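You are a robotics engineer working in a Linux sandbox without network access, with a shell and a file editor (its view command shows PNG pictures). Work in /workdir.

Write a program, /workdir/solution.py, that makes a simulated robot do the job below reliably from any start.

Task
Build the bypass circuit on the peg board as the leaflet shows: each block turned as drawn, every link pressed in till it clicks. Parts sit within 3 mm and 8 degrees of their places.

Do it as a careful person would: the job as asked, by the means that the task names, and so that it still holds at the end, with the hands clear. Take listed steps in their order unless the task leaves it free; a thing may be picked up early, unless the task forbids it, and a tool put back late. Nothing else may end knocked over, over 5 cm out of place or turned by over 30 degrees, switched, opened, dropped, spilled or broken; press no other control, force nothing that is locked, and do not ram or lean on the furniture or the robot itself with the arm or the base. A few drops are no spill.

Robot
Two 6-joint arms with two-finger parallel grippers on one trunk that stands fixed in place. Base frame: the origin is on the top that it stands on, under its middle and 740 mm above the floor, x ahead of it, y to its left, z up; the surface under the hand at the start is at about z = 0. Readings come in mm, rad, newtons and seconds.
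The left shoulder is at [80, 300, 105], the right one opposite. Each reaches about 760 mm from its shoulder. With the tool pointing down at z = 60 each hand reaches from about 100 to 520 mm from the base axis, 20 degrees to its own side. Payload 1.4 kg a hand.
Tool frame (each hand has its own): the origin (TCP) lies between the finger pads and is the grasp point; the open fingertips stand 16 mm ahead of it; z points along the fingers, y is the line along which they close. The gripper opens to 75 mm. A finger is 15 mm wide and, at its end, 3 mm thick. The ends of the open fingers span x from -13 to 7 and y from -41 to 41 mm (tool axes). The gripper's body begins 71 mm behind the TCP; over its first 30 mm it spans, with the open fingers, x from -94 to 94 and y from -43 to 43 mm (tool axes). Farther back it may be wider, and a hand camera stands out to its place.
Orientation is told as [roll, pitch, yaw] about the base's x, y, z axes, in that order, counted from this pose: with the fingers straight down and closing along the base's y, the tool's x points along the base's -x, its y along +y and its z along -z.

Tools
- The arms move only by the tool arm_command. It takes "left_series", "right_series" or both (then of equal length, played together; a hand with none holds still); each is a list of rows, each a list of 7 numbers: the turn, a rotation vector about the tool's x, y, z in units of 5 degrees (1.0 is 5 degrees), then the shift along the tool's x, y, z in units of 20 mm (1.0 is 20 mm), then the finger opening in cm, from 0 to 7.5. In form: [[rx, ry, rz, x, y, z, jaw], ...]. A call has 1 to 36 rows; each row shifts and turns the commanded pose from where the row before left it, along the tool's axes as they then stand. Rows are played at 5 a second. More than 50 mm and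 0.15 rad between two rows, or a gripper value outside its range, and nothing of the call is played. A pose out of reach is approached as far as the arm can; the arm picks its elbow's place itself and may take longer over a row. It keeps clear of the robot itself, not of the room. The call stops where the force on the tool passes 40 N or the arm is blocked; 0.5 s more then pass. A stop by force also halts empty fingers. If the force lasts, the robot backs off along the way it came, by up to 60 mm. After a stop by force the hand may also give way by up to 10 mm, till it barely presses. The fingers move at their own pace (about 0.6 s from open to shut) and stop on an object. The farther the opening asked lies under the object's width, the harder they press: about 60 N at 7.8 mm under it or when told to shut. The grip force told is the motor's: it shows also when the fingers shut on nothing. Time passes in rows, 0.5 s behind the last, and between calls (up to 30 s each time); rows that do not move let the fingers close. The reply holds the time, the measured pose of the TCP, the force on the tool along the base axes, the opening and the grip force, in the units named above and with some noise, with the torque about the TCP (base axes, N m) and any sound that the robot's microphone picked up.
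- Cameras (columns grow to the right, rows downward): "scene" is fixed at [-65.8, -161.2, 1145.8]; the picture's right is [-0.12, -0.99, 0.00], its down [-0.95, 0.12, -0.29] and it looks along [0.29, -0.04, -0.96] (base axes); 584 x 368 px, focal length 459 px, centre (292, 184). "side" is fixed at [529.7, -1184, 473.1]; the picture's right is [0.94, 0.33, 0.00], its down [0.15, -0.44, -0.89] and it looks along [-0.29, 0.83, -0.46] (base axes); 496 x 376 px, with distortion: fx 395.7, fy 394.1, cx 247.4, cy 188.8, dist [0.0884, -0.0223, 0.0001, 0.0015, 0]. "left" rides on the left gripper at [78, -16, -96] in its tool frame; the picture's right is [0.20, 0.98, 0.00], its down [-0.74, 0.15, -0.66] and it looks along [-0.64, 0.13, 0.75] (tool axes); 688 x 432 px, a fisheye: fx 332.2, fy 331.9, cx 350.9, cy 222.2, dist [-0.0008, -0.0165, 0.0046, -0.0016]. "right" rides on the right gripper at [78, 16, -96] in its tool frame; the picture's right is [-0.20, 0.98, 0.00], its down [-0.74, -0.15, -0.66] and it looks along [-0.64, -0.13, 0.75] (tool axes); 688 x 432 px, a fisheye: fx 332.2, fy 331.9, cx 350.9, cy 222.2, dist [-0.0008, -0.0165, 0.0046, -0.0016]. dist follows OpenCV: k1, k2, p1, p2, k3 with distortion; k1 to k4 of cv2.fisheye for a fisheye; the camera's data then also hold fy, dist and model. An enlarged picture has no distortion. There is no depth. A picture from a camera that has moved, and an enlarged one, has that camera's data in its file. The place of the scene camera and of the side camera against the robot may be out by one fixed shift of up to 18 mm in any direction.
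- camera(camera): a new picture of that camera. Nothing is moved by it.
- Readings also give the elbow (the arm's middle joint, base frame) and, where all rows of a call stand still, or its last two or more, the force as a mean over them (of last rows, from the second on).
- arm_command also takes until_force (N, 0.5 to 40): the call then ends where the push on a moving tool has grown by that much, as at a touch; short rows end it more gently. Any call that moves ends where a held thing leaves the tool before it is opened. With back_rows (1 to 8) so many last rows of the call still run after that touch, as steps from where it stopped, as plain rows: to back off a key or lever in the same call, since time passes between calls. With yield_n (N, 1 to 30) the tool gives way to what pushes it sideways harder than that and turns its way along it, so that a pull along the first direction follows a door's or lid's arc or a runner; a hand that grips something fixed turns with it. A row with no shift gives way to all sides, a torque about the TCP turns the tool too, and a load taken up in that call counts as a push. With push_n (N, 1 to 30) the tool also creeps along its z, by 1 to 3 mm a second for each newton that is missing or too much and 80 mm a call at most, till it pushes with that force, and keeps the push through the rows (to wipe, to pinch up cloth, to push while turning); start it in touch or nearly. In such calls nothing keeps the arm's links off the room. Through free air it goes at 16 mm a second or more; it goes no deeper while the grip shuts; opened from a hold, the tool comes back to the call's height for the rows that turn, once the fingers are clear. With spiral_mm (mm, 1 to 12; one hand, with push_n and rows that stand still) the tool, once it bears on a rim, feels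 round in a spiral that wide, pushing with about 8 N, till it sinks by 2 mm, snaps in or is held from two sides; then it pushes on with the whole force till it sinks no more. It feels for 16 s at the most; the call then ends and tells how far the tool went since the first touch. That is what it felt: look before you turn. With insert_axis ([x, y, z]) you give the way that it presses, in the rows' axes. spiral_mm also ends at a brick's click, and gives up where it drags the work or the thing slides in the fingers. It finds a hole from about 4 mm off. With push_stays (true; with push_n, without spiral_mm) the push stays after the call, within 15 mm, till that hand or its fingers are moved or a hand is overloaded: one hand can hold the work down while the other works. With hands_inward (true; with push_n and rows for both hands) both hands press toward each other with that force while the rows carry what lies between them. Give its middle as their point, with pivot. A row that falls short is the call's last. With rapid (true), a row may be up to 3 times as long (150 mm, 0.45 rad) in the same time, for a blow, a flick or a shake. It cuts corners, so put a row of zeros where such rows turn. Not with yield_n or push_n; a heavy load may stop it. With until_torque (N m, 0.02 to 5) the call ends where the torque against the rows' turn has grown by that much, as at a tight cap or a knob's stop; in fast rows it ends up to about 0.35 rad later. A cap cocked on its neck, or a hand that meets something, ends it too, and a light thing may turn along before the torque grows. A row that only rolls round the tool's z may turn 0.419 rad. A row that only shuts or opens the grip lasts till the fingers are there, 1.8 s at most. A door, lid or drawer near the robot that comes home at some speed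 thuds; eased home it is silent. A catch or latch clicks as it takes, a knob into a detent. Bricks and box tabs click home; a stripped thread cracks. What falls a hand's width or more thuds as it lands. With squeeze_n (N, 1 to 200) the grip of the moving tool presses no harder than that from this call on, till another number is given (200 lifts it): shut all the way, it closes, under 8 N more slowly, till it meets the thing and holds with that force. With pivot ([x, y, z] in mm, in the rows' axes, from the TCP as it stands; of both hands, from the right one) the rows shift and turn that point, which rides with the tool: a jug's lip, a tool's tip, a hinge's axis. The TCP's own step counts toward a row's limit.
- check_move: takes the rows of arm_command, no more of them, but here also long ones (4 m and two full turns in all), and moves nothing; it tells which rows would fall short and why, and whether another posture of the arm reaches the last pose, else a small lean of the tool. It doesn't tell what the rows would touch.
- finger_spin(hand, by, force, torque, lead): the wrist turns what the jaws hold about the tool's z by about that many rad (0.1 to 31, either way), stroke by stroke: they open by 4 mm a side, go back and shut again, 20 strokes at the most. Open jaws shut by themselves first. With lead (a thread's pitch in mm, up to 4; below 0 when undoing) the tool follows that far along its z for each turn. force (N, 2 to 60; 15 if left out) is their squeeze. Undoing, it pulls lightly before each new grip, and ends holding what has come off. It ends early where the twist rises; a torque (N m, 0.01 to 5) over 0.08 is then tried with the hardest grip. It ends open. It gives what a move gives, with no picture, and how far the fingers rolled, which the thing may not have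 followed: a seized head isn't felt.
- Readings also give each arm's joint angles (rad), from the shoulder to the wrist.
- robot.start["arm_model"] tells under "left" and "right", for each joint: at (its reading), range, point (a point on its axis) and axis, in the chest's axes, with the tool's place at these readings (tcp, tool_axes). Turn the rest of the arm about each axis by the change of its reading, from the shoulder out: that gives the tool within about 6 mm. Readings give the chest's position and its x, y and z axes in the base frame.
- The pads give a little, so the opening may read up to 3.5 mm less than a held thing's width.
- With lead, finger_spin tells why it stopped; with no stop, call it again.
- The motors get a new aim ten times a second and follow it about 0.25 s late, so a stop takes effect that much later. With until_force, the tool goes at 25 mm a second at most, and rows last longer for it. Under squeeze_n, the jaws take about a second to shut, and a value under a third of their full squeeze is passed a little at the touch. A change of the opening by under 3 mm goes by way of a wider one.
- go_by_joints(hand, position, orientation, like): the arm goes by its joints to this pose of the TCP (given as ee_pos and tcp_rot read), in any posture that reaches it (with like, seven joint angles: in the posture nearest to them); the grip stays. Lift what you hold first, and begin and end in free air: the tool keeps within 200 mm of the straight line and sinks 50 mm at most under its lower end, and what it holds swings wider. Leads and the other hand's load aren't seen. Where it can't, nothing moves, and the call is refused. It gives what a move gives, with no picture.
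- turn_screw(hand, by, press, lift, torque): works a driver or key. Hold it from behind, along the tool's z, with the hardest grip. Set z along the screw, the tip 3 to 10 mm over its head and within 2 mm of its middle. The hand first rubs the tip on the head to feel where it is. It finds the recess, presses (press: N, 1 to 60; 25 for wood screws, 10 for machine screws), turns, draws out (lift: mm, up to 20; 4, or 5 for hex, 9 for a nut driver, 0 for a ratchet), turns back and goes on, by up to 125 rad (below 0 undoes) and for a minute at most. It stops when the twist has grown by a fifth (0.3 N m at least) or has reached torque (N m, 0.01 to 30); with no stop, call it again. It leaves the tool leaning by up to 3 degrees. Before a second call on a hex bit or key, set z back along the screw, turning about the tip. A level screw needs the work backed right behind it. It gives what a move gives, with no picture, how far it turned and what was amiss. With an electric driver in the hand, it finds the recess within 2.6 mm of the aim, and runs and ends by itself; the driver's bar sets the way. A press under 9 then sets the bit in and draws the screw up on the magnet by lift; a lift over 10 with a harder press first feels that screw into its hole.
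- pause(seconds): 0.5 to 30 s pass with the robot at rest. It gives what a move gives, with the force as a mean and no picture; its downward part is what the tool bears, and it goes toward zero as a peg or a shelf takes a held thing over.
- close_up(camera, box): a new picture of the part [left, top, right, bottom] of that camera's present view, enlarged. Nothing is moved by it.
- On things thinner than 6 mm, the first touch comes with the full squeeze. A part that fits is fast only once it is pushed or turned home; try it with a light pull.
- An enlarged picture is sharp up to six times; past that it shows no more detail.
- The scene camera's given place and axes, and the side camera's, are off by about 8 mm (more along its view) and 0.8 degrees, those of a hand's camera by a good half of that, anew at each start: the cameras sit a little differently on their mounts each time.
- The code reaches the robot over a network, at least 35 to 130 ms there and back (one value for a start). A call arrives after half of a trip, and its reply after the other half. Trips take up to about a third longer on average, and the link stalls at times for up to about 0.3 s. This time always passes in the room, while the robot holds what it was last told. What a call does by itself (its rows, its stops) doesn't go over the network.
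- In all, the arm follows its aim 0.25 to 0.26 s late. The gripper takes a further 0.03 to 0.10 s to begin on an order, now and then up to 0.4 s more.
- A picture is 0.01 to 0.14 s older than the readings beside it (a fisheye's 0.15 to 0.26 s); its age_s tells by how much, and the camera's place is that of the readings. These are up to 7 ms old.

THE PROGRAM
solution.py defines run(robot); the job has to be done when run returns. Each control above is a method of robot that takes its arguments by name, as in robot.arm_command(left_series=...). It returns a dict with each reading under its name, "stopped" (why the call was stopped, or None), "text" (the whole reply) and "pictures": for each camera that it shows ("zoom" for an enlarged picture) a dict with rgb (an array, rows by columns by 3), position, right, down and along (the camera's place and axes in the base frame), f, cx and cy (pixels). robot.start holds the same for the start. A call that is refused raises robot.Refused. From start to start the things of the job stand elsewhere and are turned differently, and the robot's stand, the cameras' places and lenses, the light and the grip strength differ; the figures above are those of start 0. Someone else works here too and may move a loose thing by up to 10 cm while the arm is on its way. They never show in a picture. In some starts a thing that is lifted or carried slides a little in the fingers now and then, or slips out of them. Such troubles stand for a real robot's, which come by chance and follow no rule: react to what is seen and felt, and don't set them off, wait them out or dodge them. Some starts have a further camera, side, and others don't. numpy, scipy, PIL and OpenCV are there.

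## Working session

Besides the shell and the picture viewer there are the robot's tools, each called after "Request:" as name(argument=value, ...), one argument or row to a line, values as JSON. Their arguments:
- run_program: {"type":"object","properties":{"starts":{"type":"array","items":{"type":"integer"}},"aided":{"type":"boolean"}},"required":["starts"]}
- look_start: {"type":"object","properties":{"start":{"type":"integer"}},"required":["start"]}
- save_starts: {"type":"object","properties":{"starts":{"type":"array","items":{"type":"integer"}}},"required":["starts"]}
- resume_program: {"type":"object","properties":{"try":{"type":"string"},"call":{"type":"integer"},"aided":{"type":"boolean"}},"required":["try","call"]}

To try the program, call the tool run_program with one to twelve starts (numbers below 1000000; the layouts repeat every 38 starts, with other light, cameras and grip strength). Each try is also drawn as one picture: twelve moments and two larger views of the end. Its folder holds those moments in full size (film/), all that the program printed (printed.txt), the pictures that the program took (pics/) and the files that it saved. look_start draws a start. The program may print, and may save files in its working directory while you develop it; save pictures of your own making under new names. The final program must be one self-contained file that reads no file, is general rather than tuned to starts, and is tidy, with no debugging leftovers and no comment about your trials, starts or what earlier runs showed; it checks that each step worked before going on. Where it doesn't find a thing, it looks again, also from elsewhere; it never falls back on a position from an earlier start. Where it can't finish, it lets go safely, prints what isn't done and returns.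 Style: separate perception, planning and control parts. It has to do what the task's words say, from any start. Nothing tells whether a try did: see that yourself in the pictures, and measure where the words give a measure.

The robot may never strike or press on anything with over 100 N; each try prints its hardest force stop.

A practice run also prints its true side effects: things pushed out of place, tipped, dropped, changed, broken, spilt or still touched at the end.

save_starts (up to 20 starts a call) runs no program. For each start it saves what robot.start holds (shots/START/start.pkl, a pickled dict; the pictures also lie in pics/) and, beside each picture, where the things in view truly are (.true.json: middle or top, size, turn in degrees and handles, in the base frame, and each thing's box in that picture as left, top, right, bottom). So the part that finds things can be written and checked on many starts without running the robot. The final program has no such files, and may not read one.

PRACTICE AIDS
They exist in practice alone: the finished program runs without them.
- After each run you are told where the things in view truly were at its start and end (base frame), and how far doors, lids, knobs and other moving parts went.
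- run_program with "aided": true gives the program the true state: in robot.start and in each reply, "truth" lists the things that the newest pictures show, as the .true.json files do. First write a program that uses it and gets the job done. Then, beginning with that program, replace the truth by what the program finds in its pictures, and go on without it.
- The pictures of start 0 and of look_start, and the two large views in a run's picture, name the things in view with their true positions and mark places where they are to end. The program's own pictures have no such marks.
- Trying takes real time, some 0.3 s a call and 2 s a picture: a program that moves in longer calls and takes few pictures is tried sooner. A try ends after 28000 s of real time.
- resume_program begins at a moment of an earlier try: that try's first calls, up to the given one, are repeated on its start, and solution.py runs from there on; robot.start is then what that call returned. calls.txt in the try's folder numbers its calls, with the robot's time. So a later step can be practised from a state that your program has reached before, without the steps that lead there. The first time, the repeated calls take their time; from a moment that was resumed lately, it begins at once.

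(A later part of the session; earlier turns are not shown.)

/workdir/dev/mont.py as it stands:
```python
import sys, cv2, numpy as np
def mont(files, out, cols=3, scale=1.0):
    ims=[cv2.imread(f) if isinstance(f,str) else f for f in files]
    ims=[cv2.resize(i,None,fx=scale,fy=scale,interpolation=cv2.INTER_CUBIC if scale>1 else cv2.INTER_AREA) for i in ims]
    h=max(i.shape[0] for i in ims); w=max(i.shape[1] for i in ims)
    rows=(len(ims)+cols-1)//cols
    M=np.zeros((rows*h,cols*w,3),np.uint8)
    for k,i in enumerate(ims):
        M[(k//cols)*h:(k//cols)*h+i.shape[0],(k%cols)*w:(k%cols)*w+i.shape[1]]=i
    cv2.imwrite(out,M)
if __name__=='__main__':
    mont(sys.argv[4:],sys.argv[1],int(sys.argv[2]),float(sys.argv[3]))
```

```bash
cd /workdir
cat > dev/lib0.py <<'E'
import numpy as np, pickle, cv2
from scipy.spatial.transform import Rotation as Rot
np.set_printoptions(precision=3,suppress=True,linewidth=160)
DOWN=np.diag([-1.,1,-1])
def pose(R=np.eye(3),p=(0,0,0)):
    T=np.eye(4);T[:3,:3]=R;T[:3,3]=p;return T
def inv(T): return pose(T[:3,:3].T,-T[:3,:3].T@T[:3,3])
def rv(v): return Rot.from_rotvec(v).as_matrix()
def logR(R): return Rot.from_matrix(R).as_rotvec()
def Rz(a): return rv([0,0,a])
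def Ry(a): return rv([0,a,0])
def Rx(a): return rv([a,0,0])
def read_pose(r,h): return pose(Rot.from_euler('xyz',r[h+'_tcp_rot']).as_matrix()@DOWN,r[h+'_ee_pos'])
SIDE={'left':1,'right':-1}
def q_read(r,h):
    q=np.array(r[h+'_joint angles'])[[0,1,3,4,5,6]]
    return q*np.array([-1,1,1,1,1,1]) if h=='left' else q*np.array([1,1,1,1,1,1])
# q: yaw, shoulder, elbow, pitch, side (0=in plane), roll (about base z when down)
def q_std(r,h):
    q=np.array(r[h+'_joint angles'])[[0,1,3,4,5,6]];s=SIDE[h]
    return np.array([-s*q[0],q[1],q[2],q[3],s*(q[4]-np.pi/2),s*q[5]])
def frames(h,q):
    out=[];T=pose(Rz(q[0]),(60,300*SIDE[h],105));out.append(T)
    T=T@pose(Ry(q[1]),(20,0,0));out.append(T)
    T=T@pose(Ry(q[2]-np.pi/2),(0,0,264));out.append(T)
    T=T@pose(Ry(q[3]-np.pi/2),(245,0,60));out.append(T)
    T=T@pose(Rx(q[4]),(0,0,-74));out.append(T)
    T=T@pose(Rz(q[5]));out.append(T)
    out.append(T@pose(DOWN,(-44,0,-166.3)));return out
def fk(h,q): return frames(h,q)[-1]
def wrap(a): return (a+np.pi)%(2*np.pi)-np.pi
def ik(h,T):
    R=T[:3,:3]@DOWN; W=T[:3,3]-R@[-44,0,-166.3]-[60,300*SIDE[h],105]
    q1=np.arctan2(W[1],W[0]); A=Rz(-q1)@R
    pitch,q5,q6=Rot.from_matrix(A).as_euler('YXZ')
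    r=np.hypot(W[0],W[1])-20+74*np.sin(pitch); z=W[2]+74*np.cos(pitch)
    L1,L2=264,np.hypot(245,60); d=np.hypot(r,z)
    c=(d*d-L1*L1-L2*L2)/(2*L1*L2)
    if abs(c)>1: return None
    e=np.arccos(c); q2=np.arctan2(r,z)-np.arctan2(L2*np.sin(e),L1+L2*np.cos(e)); q3=e+np.arctan2(60,245)
    return np.array([q1,q2,q3,pitch+np.pi-q2-q3,q5,q6])
def rows_between(Ts,jaw):
    rows=[]
    for A,B in zip(Ts[:-1],Ts[1:]):
        D=inv(A)@B; rows.append([*(logR(D[:3,:3])/np.radians(5)),*(D[:3,3]/20),jaw/10])
    return [[float(x) for x in r] for r in rows]
class Arm:
    def __init__(s,robot,h,share):
        s.robot,s.h,s.share=robot,h,share; s.jaw=min(75,round(share['r'][h+'_grip_width']))
    @property
    def r(s): return s.share['r']
    @property
    def T(s): return read_pose(s.r,s.h)
    def send(s,rows,**kw):
        for i in range(0,len(rows),36):
            s.share['r']=s.robot.arm_command(**{s.h+'_series':rows[i:i+36]},**kw)
            if s.r['stopped']: print('STOP',s.r['stopped']); break
        return s.r
    def line(s,T,step=40,ang=0.12,**kw):
        A=s.T; w=logR(A[:3,:3].T@T[:3,:3]); d=T[:3,3]-A[:3,3]
        n=int(max(np.linalg.norm(d)/step,np.linalg.norm(w)/ang))+1
        Ts=[pose(A[:3,:3]@rv(w*k/n),A[:3,3]+d*k/n) for k in range(n+1)]
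        return s.send(rows_between(Ts,s.jaw)+[[0,0,0,0,0,0,s.jaw/10]],**kw)
    def joint(s,T,q=None):
        q0=ik(s.h,s.T); q1=ik(s.h,T) if q is None else np.array(q)
        n=2
        while True:
            Ts=[fk(s.h,q0+(q1-q0)*k/n) for k in range(n+1)]
            rows=rows_between(Ts,s.jaw); a=np.array(rows)
            if np.linalg.norm(a[:,:3],axis=1).max()*np.radians(5)<0.14 and np.linalg.norm(a[:,3:6],axis=1).max()<2.3: break
            n+=1
        return s.send(rows+[[0,0,0,0,0,0,s.jaw/10]])
    def grip(s,w,**kw):
        s.jaw=w; return s.send([[0,0,0,0,0,0,w/10]]*3,**kw)
def down(x,y,z,yaw=0,R=np.eye(3)): return pose(Rz(yaw)@R@DOWN,(x,y,z))
if __name__=='__main__':
    d=pickle.load(open('/workdir/shots/0/start.pkl','rb'))
    for h in SIDE:
        q=q_std(d,h); print(q,ik(h,read_pose(d,h))); print(fk(h,q)-read_pose(d,h))
E
python3 dev/lib0.py
cat > solution.py <<'E'
import sys; sys.path.insert(0,'/workdir/dev')
from lib0 import *
def run(robot):
    sh={'r':robot.start}; R=Arm(robot,'right',sh); L=Arm(robot,'left',sh)
    log=[]
    side=robot.start['pictures']['side']
    def shot(p,half):
        d=np.array(p)-side['position']; u=side['f']*(d@side['right'])/(d@side['along'])+side['cx']; v=side['f']*(d@side['down'])/(d@side['along'])+side['cy']
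        r=robot.close_up(camera='side',box=[float(max(0,u-half)),float(max(0,v-half*.76)),float(u+half),float(v+half*.76)]); log.append(r)
    for yaw,jaw in ((0.33,75),(0.33,12),(0.33-np.pi/2,12),(0.33-np.pi/2,40),(0.33-np.pi/2,75),(0.33-np.pi*0.75,40)):
        T=down(300,-560,140,yaw); R.joint(T); R.line(T); R.grip(jaw); print(R.T[:3,3],q_std(R.r,'right'),R.r['right_grip_width'])
        shot(T[:3,3]+[0,0,70],95)
    for jaw in (0,12,20,30,40,55,75):
        R.grip(jaw); print(R.r['right_grip_width']); log.append(robot.camera(camera='right'))
    print(log[-1]['text'], log[-1].keys())
    pickle.dump(log,open('log.pkl','wb'))
E
```

```text
[-0.003  0.433  1.272  1.429 -0.007  0.012] [-0.004  0.433  1.272  1.429 -0.007  0.012]
[[ 0.    -0.001  0.001  0.021]
 [-0.001 -0.     0.     0.224]
 [-0.001  0.     0.     0.095]
 [ 0.     0.     0.     0.   ]]
[-1.03   0.023  1.78   1.347 -0.009  1.019] [-1.029  0.022  1.781  1.346 -0.009  1.018]
[[ 0.    -0.    -0.    -0.07 ]
 [-0.    -0.     0.    -0.264]
 [ 0.     0.     0.     0.094]
 [ 0.     0.     0.     0.   ]]
```

Request:
run_program(
  starts=[0],
)

```text
start 0: the program ran to its end; ended at 35 s after 38 calls; force stops 0; side effects: none; picture: runs/004_start0/film.png
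truly, at the start (base frame, mm): inlet block middle [158.0, -191.0, 9.0], turned 112.0 degrees; outlet block middle [419.0, -124.0, 9.0], turned 172.0 degrees; tee block middle [184.0, -113.0, 9.0], turned -72.0 degrees; tee block middle [167.0, -288.0, 9.0], turned -168.0 degrees; coil block middle [421.0, 80.0, 9.0], turned 106.0 degrees; sensor block middle [333.0, 46.0, 9.0], turned -89.0 degrees; elbow block middle [19.0, -159.0, 9.0], turned -114.0 degrees; elbow block middle [339.0, -138.0, 9.0], turned 48.0 degrees; elbow block middle [253.0, -152.0, 9.0], turned -90.0 degrees; elbow block middle [497.0, 17.0, 9.0], turned -180.0 degrees; short link middle [307.0, -786.0, 9.0], turned 144.0 degrees; short link middle [490.0, -545.0, 9.0], turned -136.0 degrees; short link middle [226.0, -477.0, 9.0], turned 64.0 degrees; short link middle [57.0, -625.0, 9.0], turned -7.0 degrees; short link middle [568.0, -589.0, 9.0], turned 80.0 degrees; short link middle [427.0, -765.0, 9.0], turned -130.0 degrees
truly, at the end (base frame, mm): inlet block middle [158.0, -191.0, 9.0], turned 112.0 degrees; outlet block middle [419.0, -124.0, 9.0], turned 172.0 degrees; tee block middle [184.0, -113.0, 9.0], turned -72.0 degrees; tee block middle [167.0, -288.0, 9.0], turned -168.0 degrees; coil block middle [421.0, 80.0, 9.0], turned 106.0 degrees; sensor block middle [333.0, 46.0, 9.0], turned -89.0 degrees; elbow block middle [19.0, -159.0, 9.0], turned -114.0 degrees; elbow block middle [339.0, -138.0, 9.0], turned 48.0 degrees; elbow block middle [253.0, -152.0, 9.0], turned -90.0 degrees; elbow block middle [497.0, 17.0, 9.0], turned -180.0 degrees; short link middle [307.0, -786.0, 9.0], turned 144.0 degrees; short link middle [490.0, -545.0, 9.0], turned -136.0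 degrees; short link middle [226.0, -477.0, 9.0], turned 64.0 degrees; short link middle [57.0, -625.0, 9.0], turned -7.0 degrees; short link middle [568.0, -589.0, 9.0], turned 80.0 degrees; short link middle [427.0, -765.0, 9.0], turned -130.0 degrees
[ 300.  -559.4  141.1] [-0.716  0.401  1.276  1.463 -0.003  1.045] 74.9
[ 299.4 -560.8  139.6] [-0.719  0.408  1.274  1.463 -0.002  1.045] 11.8
[ 300.3 -560.4  139. ] [-0.873  0.503  1.138  1.504  0.004 -0.374] 11.8
[ 300.3 -559.7  141.9] [-0.871  0.496  1.136  1.506  0.002 -0.375] 39.8
[ 300.3 -559.7  139.3] [-0.871  0.496  1.145  1.499  0.002 -0.374] 74.9
[ 301.2 -559.4  140.3] [-0.932  0.394  1.29   1.456 -0.    -1.098] 39.8
0.0
12.0
19.9
30.0
40.1
55.0
74.9
taken dict_keys(['stopped', 'text', 'taken', 'pictures'])
```

```bash
cd /workdir; python3 dev/mont.py dev/m1.png 3 1.2 runs/004_start0/pics/*_zoom.png;  python3 dev/mont.py dev/m2.png 2 1 $(ls runs/004_start0/pics/*_right.png | sed -n '2p;3p;6p;8p')
```

```text
(no output)
```

View /workdir/dev/m1.png

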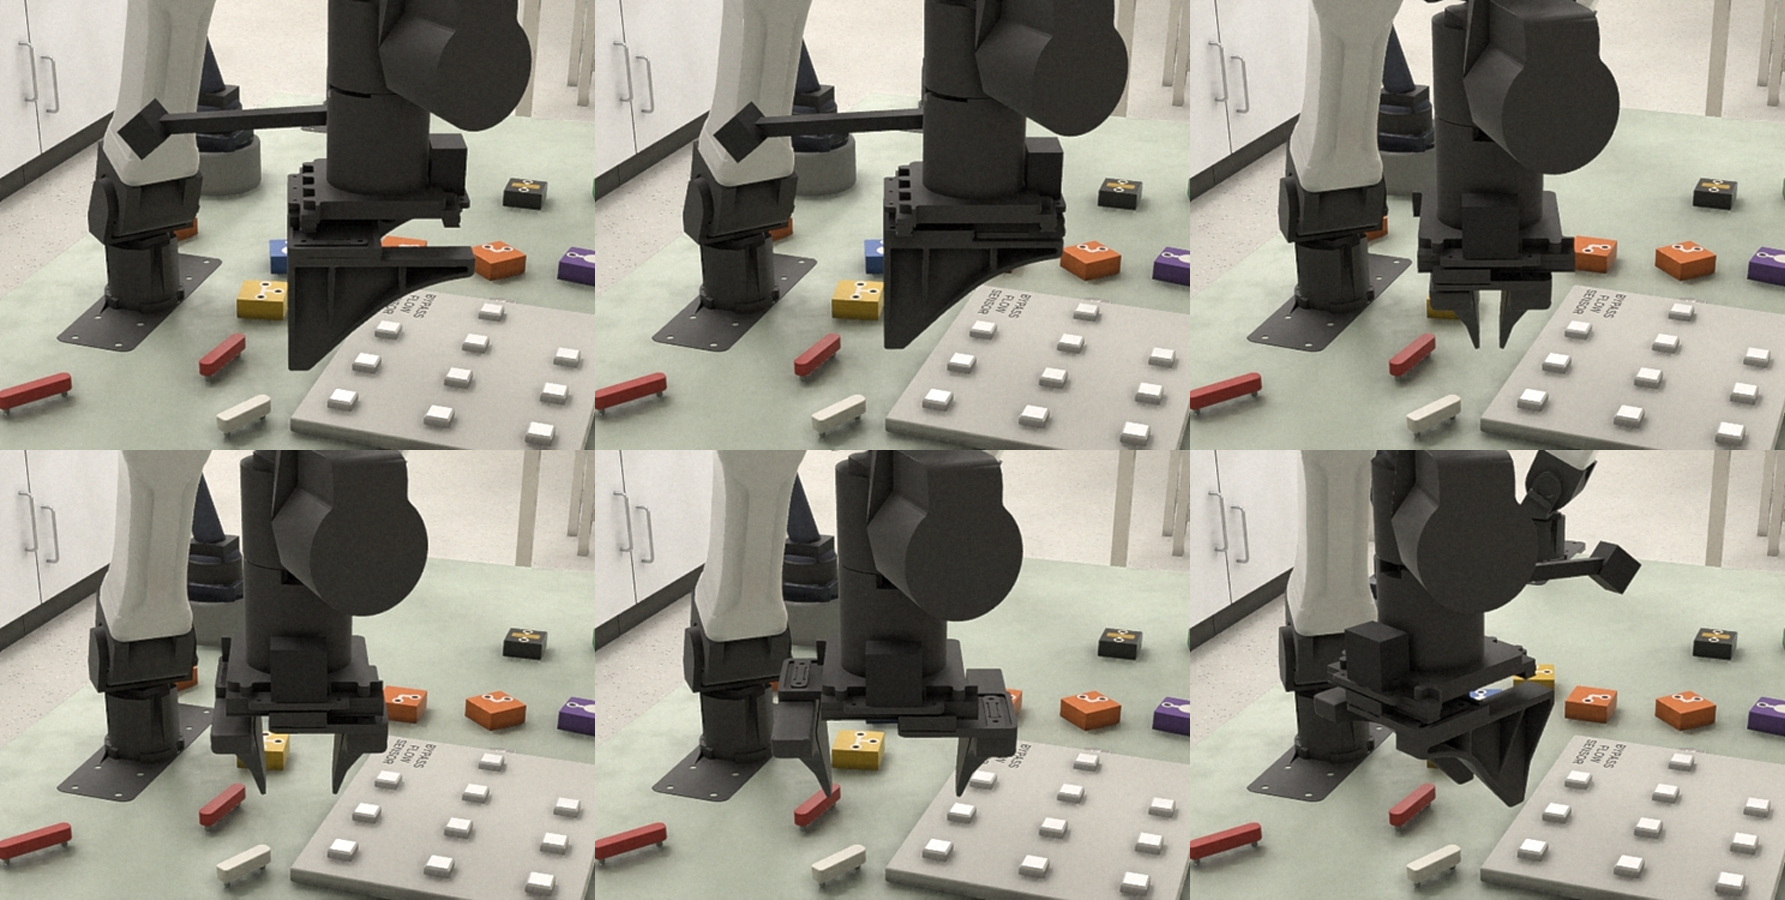

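View /workdir/dev/m2.png

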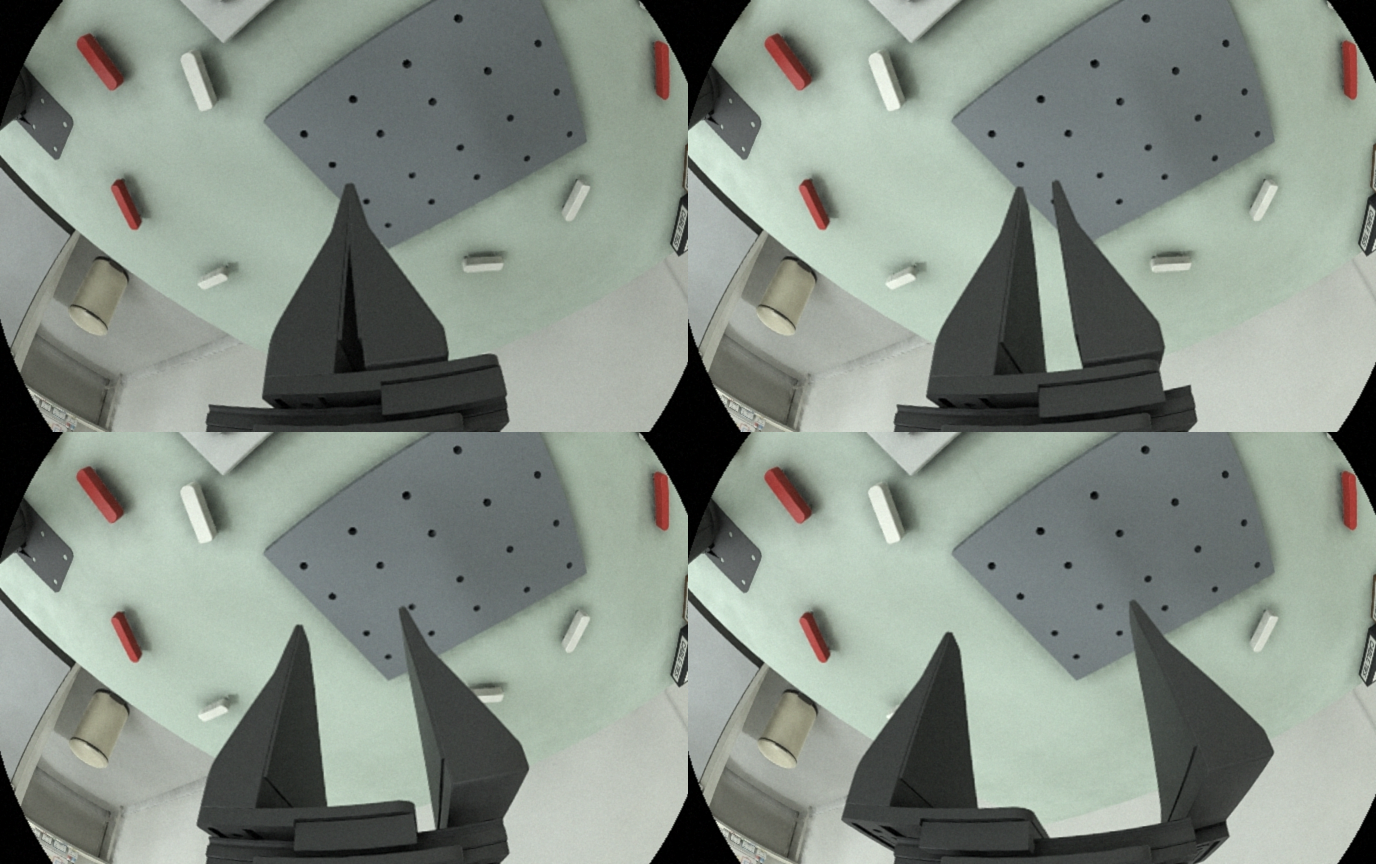

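```bash
cd /workdir
cat > solution.py <<'E'
import sys; sys.path.insert(0,'/workdir/dev')
from lib0 import *
def run(robot):
    sh={'r':robot.start}; R=Arm(robot,'right',sh); L=Arm(robot,'left',sh)
    for A in (R,L):
        s=SIDE[A.h]; q=q_std(A.r,A.h)
        A.joint(None,[q[0],-0.35,2.0,1.45,0,0])
        A.joint(None,[s*2.2,-0.35,2.0,1.45,0,0])
        print(A.T[:3,3],q_std(A.r,A.h))
    c=robot.camera(camera='scene')['pictures']['scene']; pics=[c]
    X,Y=np.meshgrid(np.arange(-20,720,20),np.arange(-860,720,20)); P=np.stack([X.ravel(),Y.ravel(),0*X.ravel()],1)-c['position']
    d=P@c['along']; u=c['f']*(P@c['right'])/d+c['cx']; v=c['f']*(P@c['down'])/d+c['cy']
    z=np.median(d)/c['f']/1.0; H,W=c['rgb'].shape[:2]
    ok=(u>0)&(u<W)&(v>0)&(v<H); u,v=u[ok],v[ok]
    w,h=W/z,H/z
    nx=int(np.ceil((u.max()-u.min())/(w*.95))); ny=int(np.ceil((v.max()-v.min())/(h*.95)))
    for a in np.linspace(u.min(),u.max()-w,nx):
        for b in np.linspace(v.min(),v.max()-h,ny):
            if ((u>a)&(u<a+w)&(v>b)&(v<b+h)).sum()>5:
                pics.append(robot.close_up(camera='scene',box=[float(a),float(b),float(a+w),float(b+h)])['pictures']['zoom'])
    print(len(pics))
    pickle.dump(pics,open('tiles.pkl','wb'))
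E
```

```text
(no output)
```

Request:
run_program(
  starts=[0,3,8],
)

```text
start 0: the program ran to its end; ended at 11 s after 14 calls; force stops 0; side effects: none; picture: runs/005_start0/film.png
truly, at the start (base frame, mm): inlet block middle [158.0, -191.0, 9.0], turned 112.0 degrees; outlet block middle [419.0, -124.0, 9.0], turned 172.0 degrees; tee block middle [184.0, -113.0, 9.0], turned -72.0 degrees; tee block middle [167.0, -288.0, 9.0], turned -168.0 degrees; coil block middle [421.0, 80.0, 9.0], turned 106.0 degrees; sensor block middle [333.0, 46.0, 9.0], turned -89.0 degrees; elbow block middle [19.0, -159.0, 9.0], turned -114.0 degrees; elbow block middle [339.0, -138.0, 9.0], turned 48.0 degrees; elbow block middle [253.0, -152.0, 9.0], turned -90.0 degrees; elbow block middle [497.0, 17.0, 9.0], turned -180.0 degrees; short link middle [307.0, -786.0, 9.0], turned 144.0 degrees; short link middle [490.0, -545.0, 9.0], turned -136.0 degrees; short link middle [226.0, -477.0, 9.0], turned 64.0 degrees; short link middle [57.0, -625.0, 9.0], turned -7.0 degrees; short link middle [568.0, -589.0, 9.0], turned 80.0 degrees; short link middle [427.0, -765.0, 9.0], turned -130.0 degrees
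truly, at the end (base frame, mm): inlet block middle [158.0, -191.0, 9.0], turned 112.0 degrees; outlet block middle [419.0, -124.0, 9.0], turned 172.0 degrees; tee block middle [184.0, -113.0, 9.0], turned -72.0 degrees; tee block middle [167.0, -288.0, 9.0], turned -168.0 degrees; coil block middle [421.0, 80.0, 9.0], turned 106.0 degrees; sensor block middle [333.0, 46.0, 9.0], turned -89.0 degrees; elbow block middle [19.0, -159.0, 9.0], turned -114.0 degrees; elbow block middle [339.0, -138.0, 9.0], turned 48.0 degrees; elbow block middle [253.0, -152.0, 9.0], turned -90.0 degrees; elbow block middle [497.0, 17.0, 9.0], turned -180.0 degrees; short link middle [307.0, -786.0, 9.0], turned 144.0 degrees; short link middle [490.0, -545.0, 9.0], turned -136.0 degrees; short link middle [226.0, -477.0, 9.0], turned 64.0 degrees; short link middle [57.0, -625.0, 9.0], turned -7.0 degrees; short link middle [568.0, -589.0, 9.0], turned 80.0 degrees; short link middle [427.0, -765.0, 9.0], turned -130.0 degrees
[ -23.2 -413.9  150.8] [-2.201 -0.36   2.009  1.456 -0.003 -0.007]
[-24.  420.2 152.7] [ 2.182 -0.347  1.993  1.447 -0.002  0.002]
10

start 3: the program ran to its end; ended at 12 s after 16 calls; force stops 0; side effects: none; picture: runs/005_start3/film.png
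truly, at the start (base frame, mm): inlet block middle [408.0, 538.0, 9.0], turned -158.0 degrees; outlet block middle [436.0, 438.0, 9.0], turned 149.0 degrees; tee block middle [295.0, 341.0, 9.0], turned 25.0 degrees; tee block middle [595.0, 405.0, 9.0], turned -67.0 degrees; coil block middle [221.0, 192.0, 9.0], turned -2.0 degrees; sensor block middle [199.0, 290.0, 9.0], turned 75.0 degrees; elbow block middle [448.0, 372.0, 9.0], turned -177.0 degrees; elbow block middle [225.0, 409.0, 9.0], turned -30.0 degrees; elbow block middle [265.0, 488.0, 9.0], turned -115.0 degrees; elbow block middle [375.0, 370.0, 9.0], turned -170.0 degrees; short link middle [305.0, -4.0, 9.0], turned -15.0 degrees; short link middle [300.0, -224.0, 6.0], turned -43.0 degrees; short link middle [151.0, 85.0, 9.0], turned -158.0 degrees; short link middle [165.0, -51.0, 9.0], turned -38.0 degrees; short link middle [206.0, -262.0, 9.0], turned 134.0 degrees; short link middle [128.0, 166.0, 9.0], turned 28.0 degrees
truly, at the end (base frame, mm): inlet block middle [408.0, 538.0, 9.0], turned -158.0 degrees; outlet block middle [436.0, 438.0, 9.0], turned 149.0 degrees; tee block middle [295.0, 341.0, 9.0], turned 25.0 degrees; tee block middle [595.0, 405.0, 9.0], turned -67.0 degrees; coil block middle [221.0, 192.0, 9.0], turned -2.0 degrees; sensor block middle [199.0, 290.0, 9.0], turned 75.0 degrees; elbow block middle [448.0, 372.0, 9.0], turned -177.0 degrees; elbow block middle [225.0, 409.0, 9.0], turned -30.0 degrees; elbow block middle [265.0, 488.0, 9.0], turned -115.0 degrees; elbow block middle [375.0, 370.0, 9.0], turned -170.0 degrees; short link middle [305.0, -4.0, 9.0], turned -15.0 degrees; short link middle [300.0, -224.0, 6.0], turned -43.0 degrees; short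 link middle [151.0, 85.0, 9.0], turned -158.0 degrees; short link middle [165.0, -51.0, 9.0], turned -38.0 degrees; short link middle [206.0, -262.0, 9.0], turned 134.0 degrees; short link middle [128.0, 166.0, 9.0], turned 28.0 degrees
[ -25.7 -422.3  149.1] [-2.187 -0.335  2.     1.433  0.005  0.003]
[-24.1 420.4 150.1] [ 2.185 -0.346  2.002  1.438 -0.004  0.002]
12

start 8: the program ran to its end; ended at 13 s after 17 calls; force stops 0; side effects: none; picture: runs/005_start8/film.png
truly, at the start (base frame, mm): inlet block middle [443.0, 203.0, 9.0], turned 19.0 degrees; outlet block middle [189.0, -179.0, 9.0], turned 70.0 degrees; tee block middle [368.0, 187.0, 9.0], turned -35.0 degrees; tee block middle [234.0, 194.0, 9.0], turned -2.0 degrees; coil block middle [435.0, -82.0, 9.0], turned 14.0 degrees; sensor block middle [395.0, 35.0, 9.0], turned -2.0 degrees; elbow block middle [230.0, -49.0, 9.0], turned -26.0 degrees; elbow block middle [267.0, 110.0, 9.0], turned -103.0 degrees; elbow block middle [626.0, -57.0, 9.0], turned 141.0 degrees; elbow block middle [307.0, -49.0, 9.0], turned -171.0 degrees; short link middle [358.0, -394.0, 11.0], turned 80.0 degrees; short link middle [426.0, -701.0, 9.0], turned -16.0 degrees; short link middle [293.0, -624.0, 6.0], turned -133.0 degrees; short link middle [110.0, -424.0, 9.0], turned -131.0 degrees; short link middle [271.0, -391.0, 11.0], turned -110.0 degrees; short link middle [195.0, -320.0, 9.0], turned -149.0 degrees
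truly, at the end (base frame, mm): inlet block middle [443.0, 203.0, 9.0], turned 19.0 degrees; outlet block middle [189.0, -179.0, 9.0], turned 70.0 degrees; tee block middle [368.0, 187.0, 9.0], turned -35.0 degrees; tee block middle [234.0, 194.0, 9.0], turned -2.0 degrees; coil block middle [435.0, -82.0, 9.0], turned 14.0 degrees; sensor block middle [395.0, 35.0, 9.0], turned -2.0 degrees; elbow block middle [230.0, -49.0, 9.0], turned -26.0 degrees; elbow block middle [267.0, 110.0, 9.0], turned -103.0 degrees; elbow block middle [626.0, -57.0, 9.0], turned 141.0 degrees; elbow block middle [307.0, -49.0, 9.0], turned -171.0 degrees; short link middle [358.0, -394.0, 11.0], turned 80.0 degrees; short link middle [426.0, -701.0, 9.0], turned -16.0 degrees; short link middle [293.0, -624.0, 6.0], turned -133.0 degrees; short link middle [110.0, -424.0, 9.0], turned -131.0 degrees; short link middle [271.0, -391.0, 11.0], turned -110.0 degrees; short link middle [195.0, -320.0, 9.0], turned -149.0 degrees
[ -22.7 -419.7  149. ] [-2.183 -0.353  2.011  1.436  0.005 -0.007]
[-26.3 416.6 150.3] [ 2.213 -0.353  2.005  1.442 -0.007 -0.014]
13
```

```bash
cd /workdir; ls runs; cat runs/00[5-7]*/printed.txt
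```

```text
002_start7
003_start0
004_start0
005_start0
005_start3
005_start8
[ -23.2 -413.9  150.8] [-2.201 -0.36   2.009  1.456 -0.003 -0.007]
[-24.  420.2 152.7] [ 2.182 -0.347  1.993  1.447 -0.002  0.002]
10
[ -25.7 -422.3  149.1] [-2.187 -0.335  2.     1.433  0.005  0.003]
[-24.1 420.4 150.1] [ 2.185 -0.346  2.002  1.438 -0.004  0.002]
12
[ -22.7 -419.7  149. ] [-2.183 -0.353  2.011  1.436  0.005 -0.007]
[-26.3 416.6 150.3] [ 2.213 -0.353  2.005  1.442 -0.007 -0.014]
13
```

```bash
cd /workdir; cat > dev/ortho0.py <<'E'
import pickle,numpy as np,cv2,sys
def ortho(pics,z=15,res=1.0,x0=-60,x1=780,y0=-880,y1=740):
    X,Y=np.meshgrid(np.arange(x1,x0,-res),np.arange(y1,y0,-res),indexing='ij')
    out=np.zeros(X.shape+(3,),np.uint8)
    for c in pics:
        P=np.stack([X,Y,0*X+z],-1)-c['position']; d=P@c['along']
        u=(c['f']*(P@c['right'])/d+c['cx']-.5).astype('f4'); v=(c['f']*(P@c['down'])/d+c['cy']-.5).astype('f4')
        H,W=c['rgb'].shape[:2]; m=(u>0)&(u<W-1)&(v>0)&(v<H-1)
        out[m]=cv2.remap(c['rgb'],u,v,cv2.INTER_LINEAR)[m]
    return out
if __name__=='__main__':
    ims=[ortho(pickle.load(open(f+'/tiles.pkl','rb')))[...,::-1] for f in sys.argv[1:]]
    cv2.imwrite('/workdir/dev/m1.png',np.vstack(ims))
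E
python3 dev/ortho0.py runs/005_start3 runs/005_start8
```

```text
(no output)
```

View /workdir/dev/m1.png

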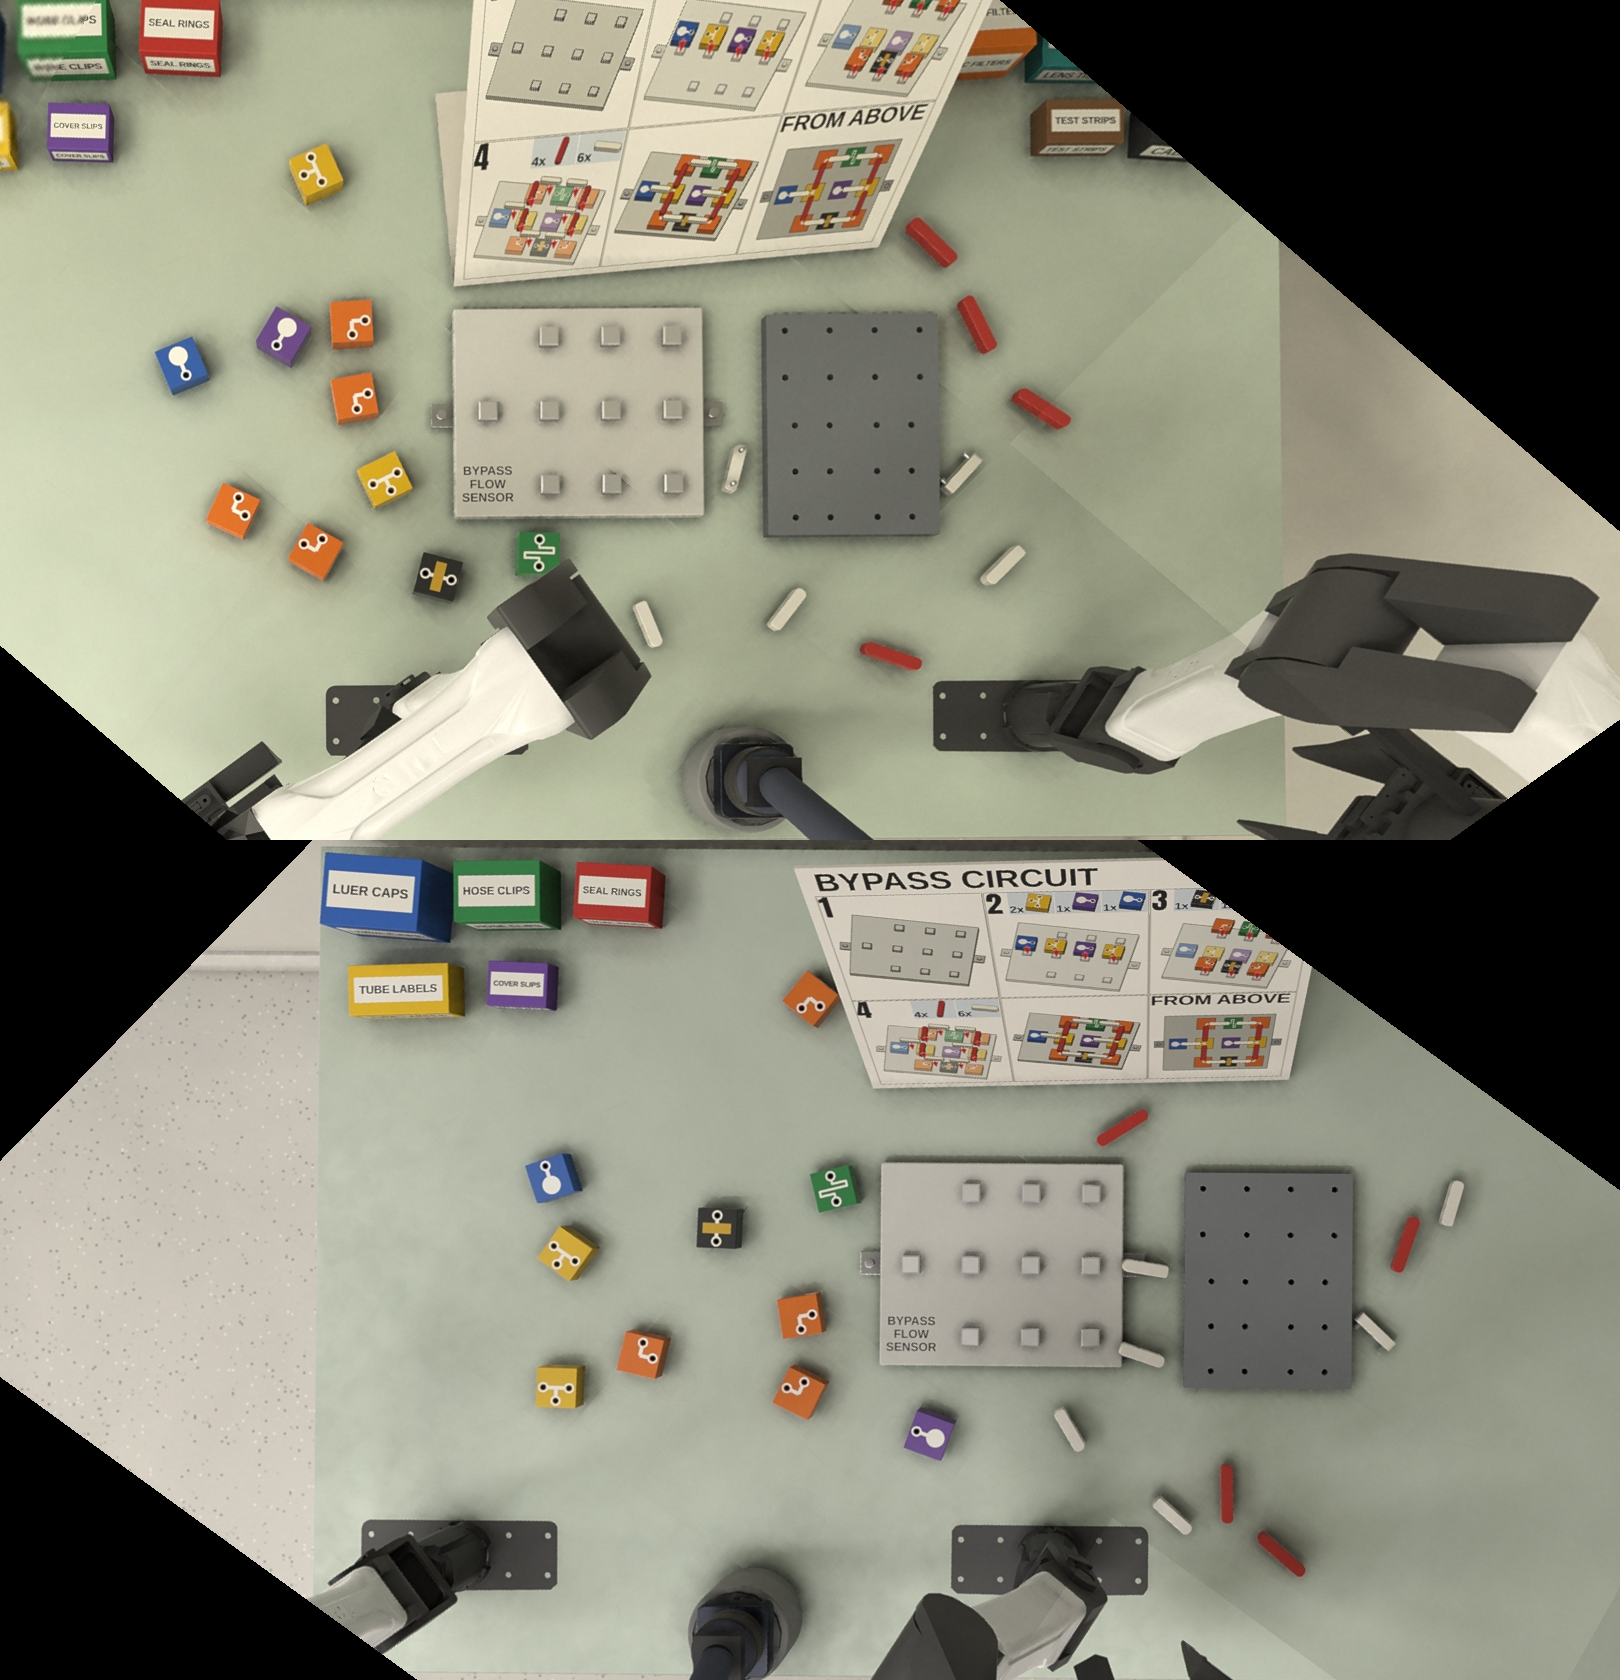

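```bash
cd /workdir; sed -i 's/A.joint(None,\[s\*2.2,-0.35,2.0,1.45,0,0\])/A.joint(None,[s*2.3,0.1,1.6,1.44,0,0])/; /print(A.T\[:3,3\],q_std/d; /print(len(pics))/d' solution.py; cat solution.py | head -12
```

```text
import sys; sys.path.insert(0,'/workdir/dev')
from lib0 import *
def run(robot):
    sh={'r':robot.start}; R=Arm(robot,'right',sh); L=Arm(robot,'left',sh)
    for A in (R,L):
        s=SIDE[A.h]; q=q_std(A.r,A.h)
        A.joint(None,[q[0],-0.35,2.0,1.45,0,0])
        A.joint(None,[s*2.3,0.1,1.6,1.44,0,0])
    c=robot.camera(camera='scene')['pictures']['scene']; pics=[c]
    X,Y=np.meshgrid(np.arange(-20,720,20),np.arange(-860,720,20)); P=np.stack([X.ravel(),Y.ravel(),0*X.ravel()],1)-c['position']
    d=P@c['along']; u=c['f']*(P@c['right'])/d+c['cx']; v=c['f']*(P@c['down'])/d+c['cy']
    z=np.median(d)/c['f']/1.0; H,W=c['rgb'].shape[:2]
```

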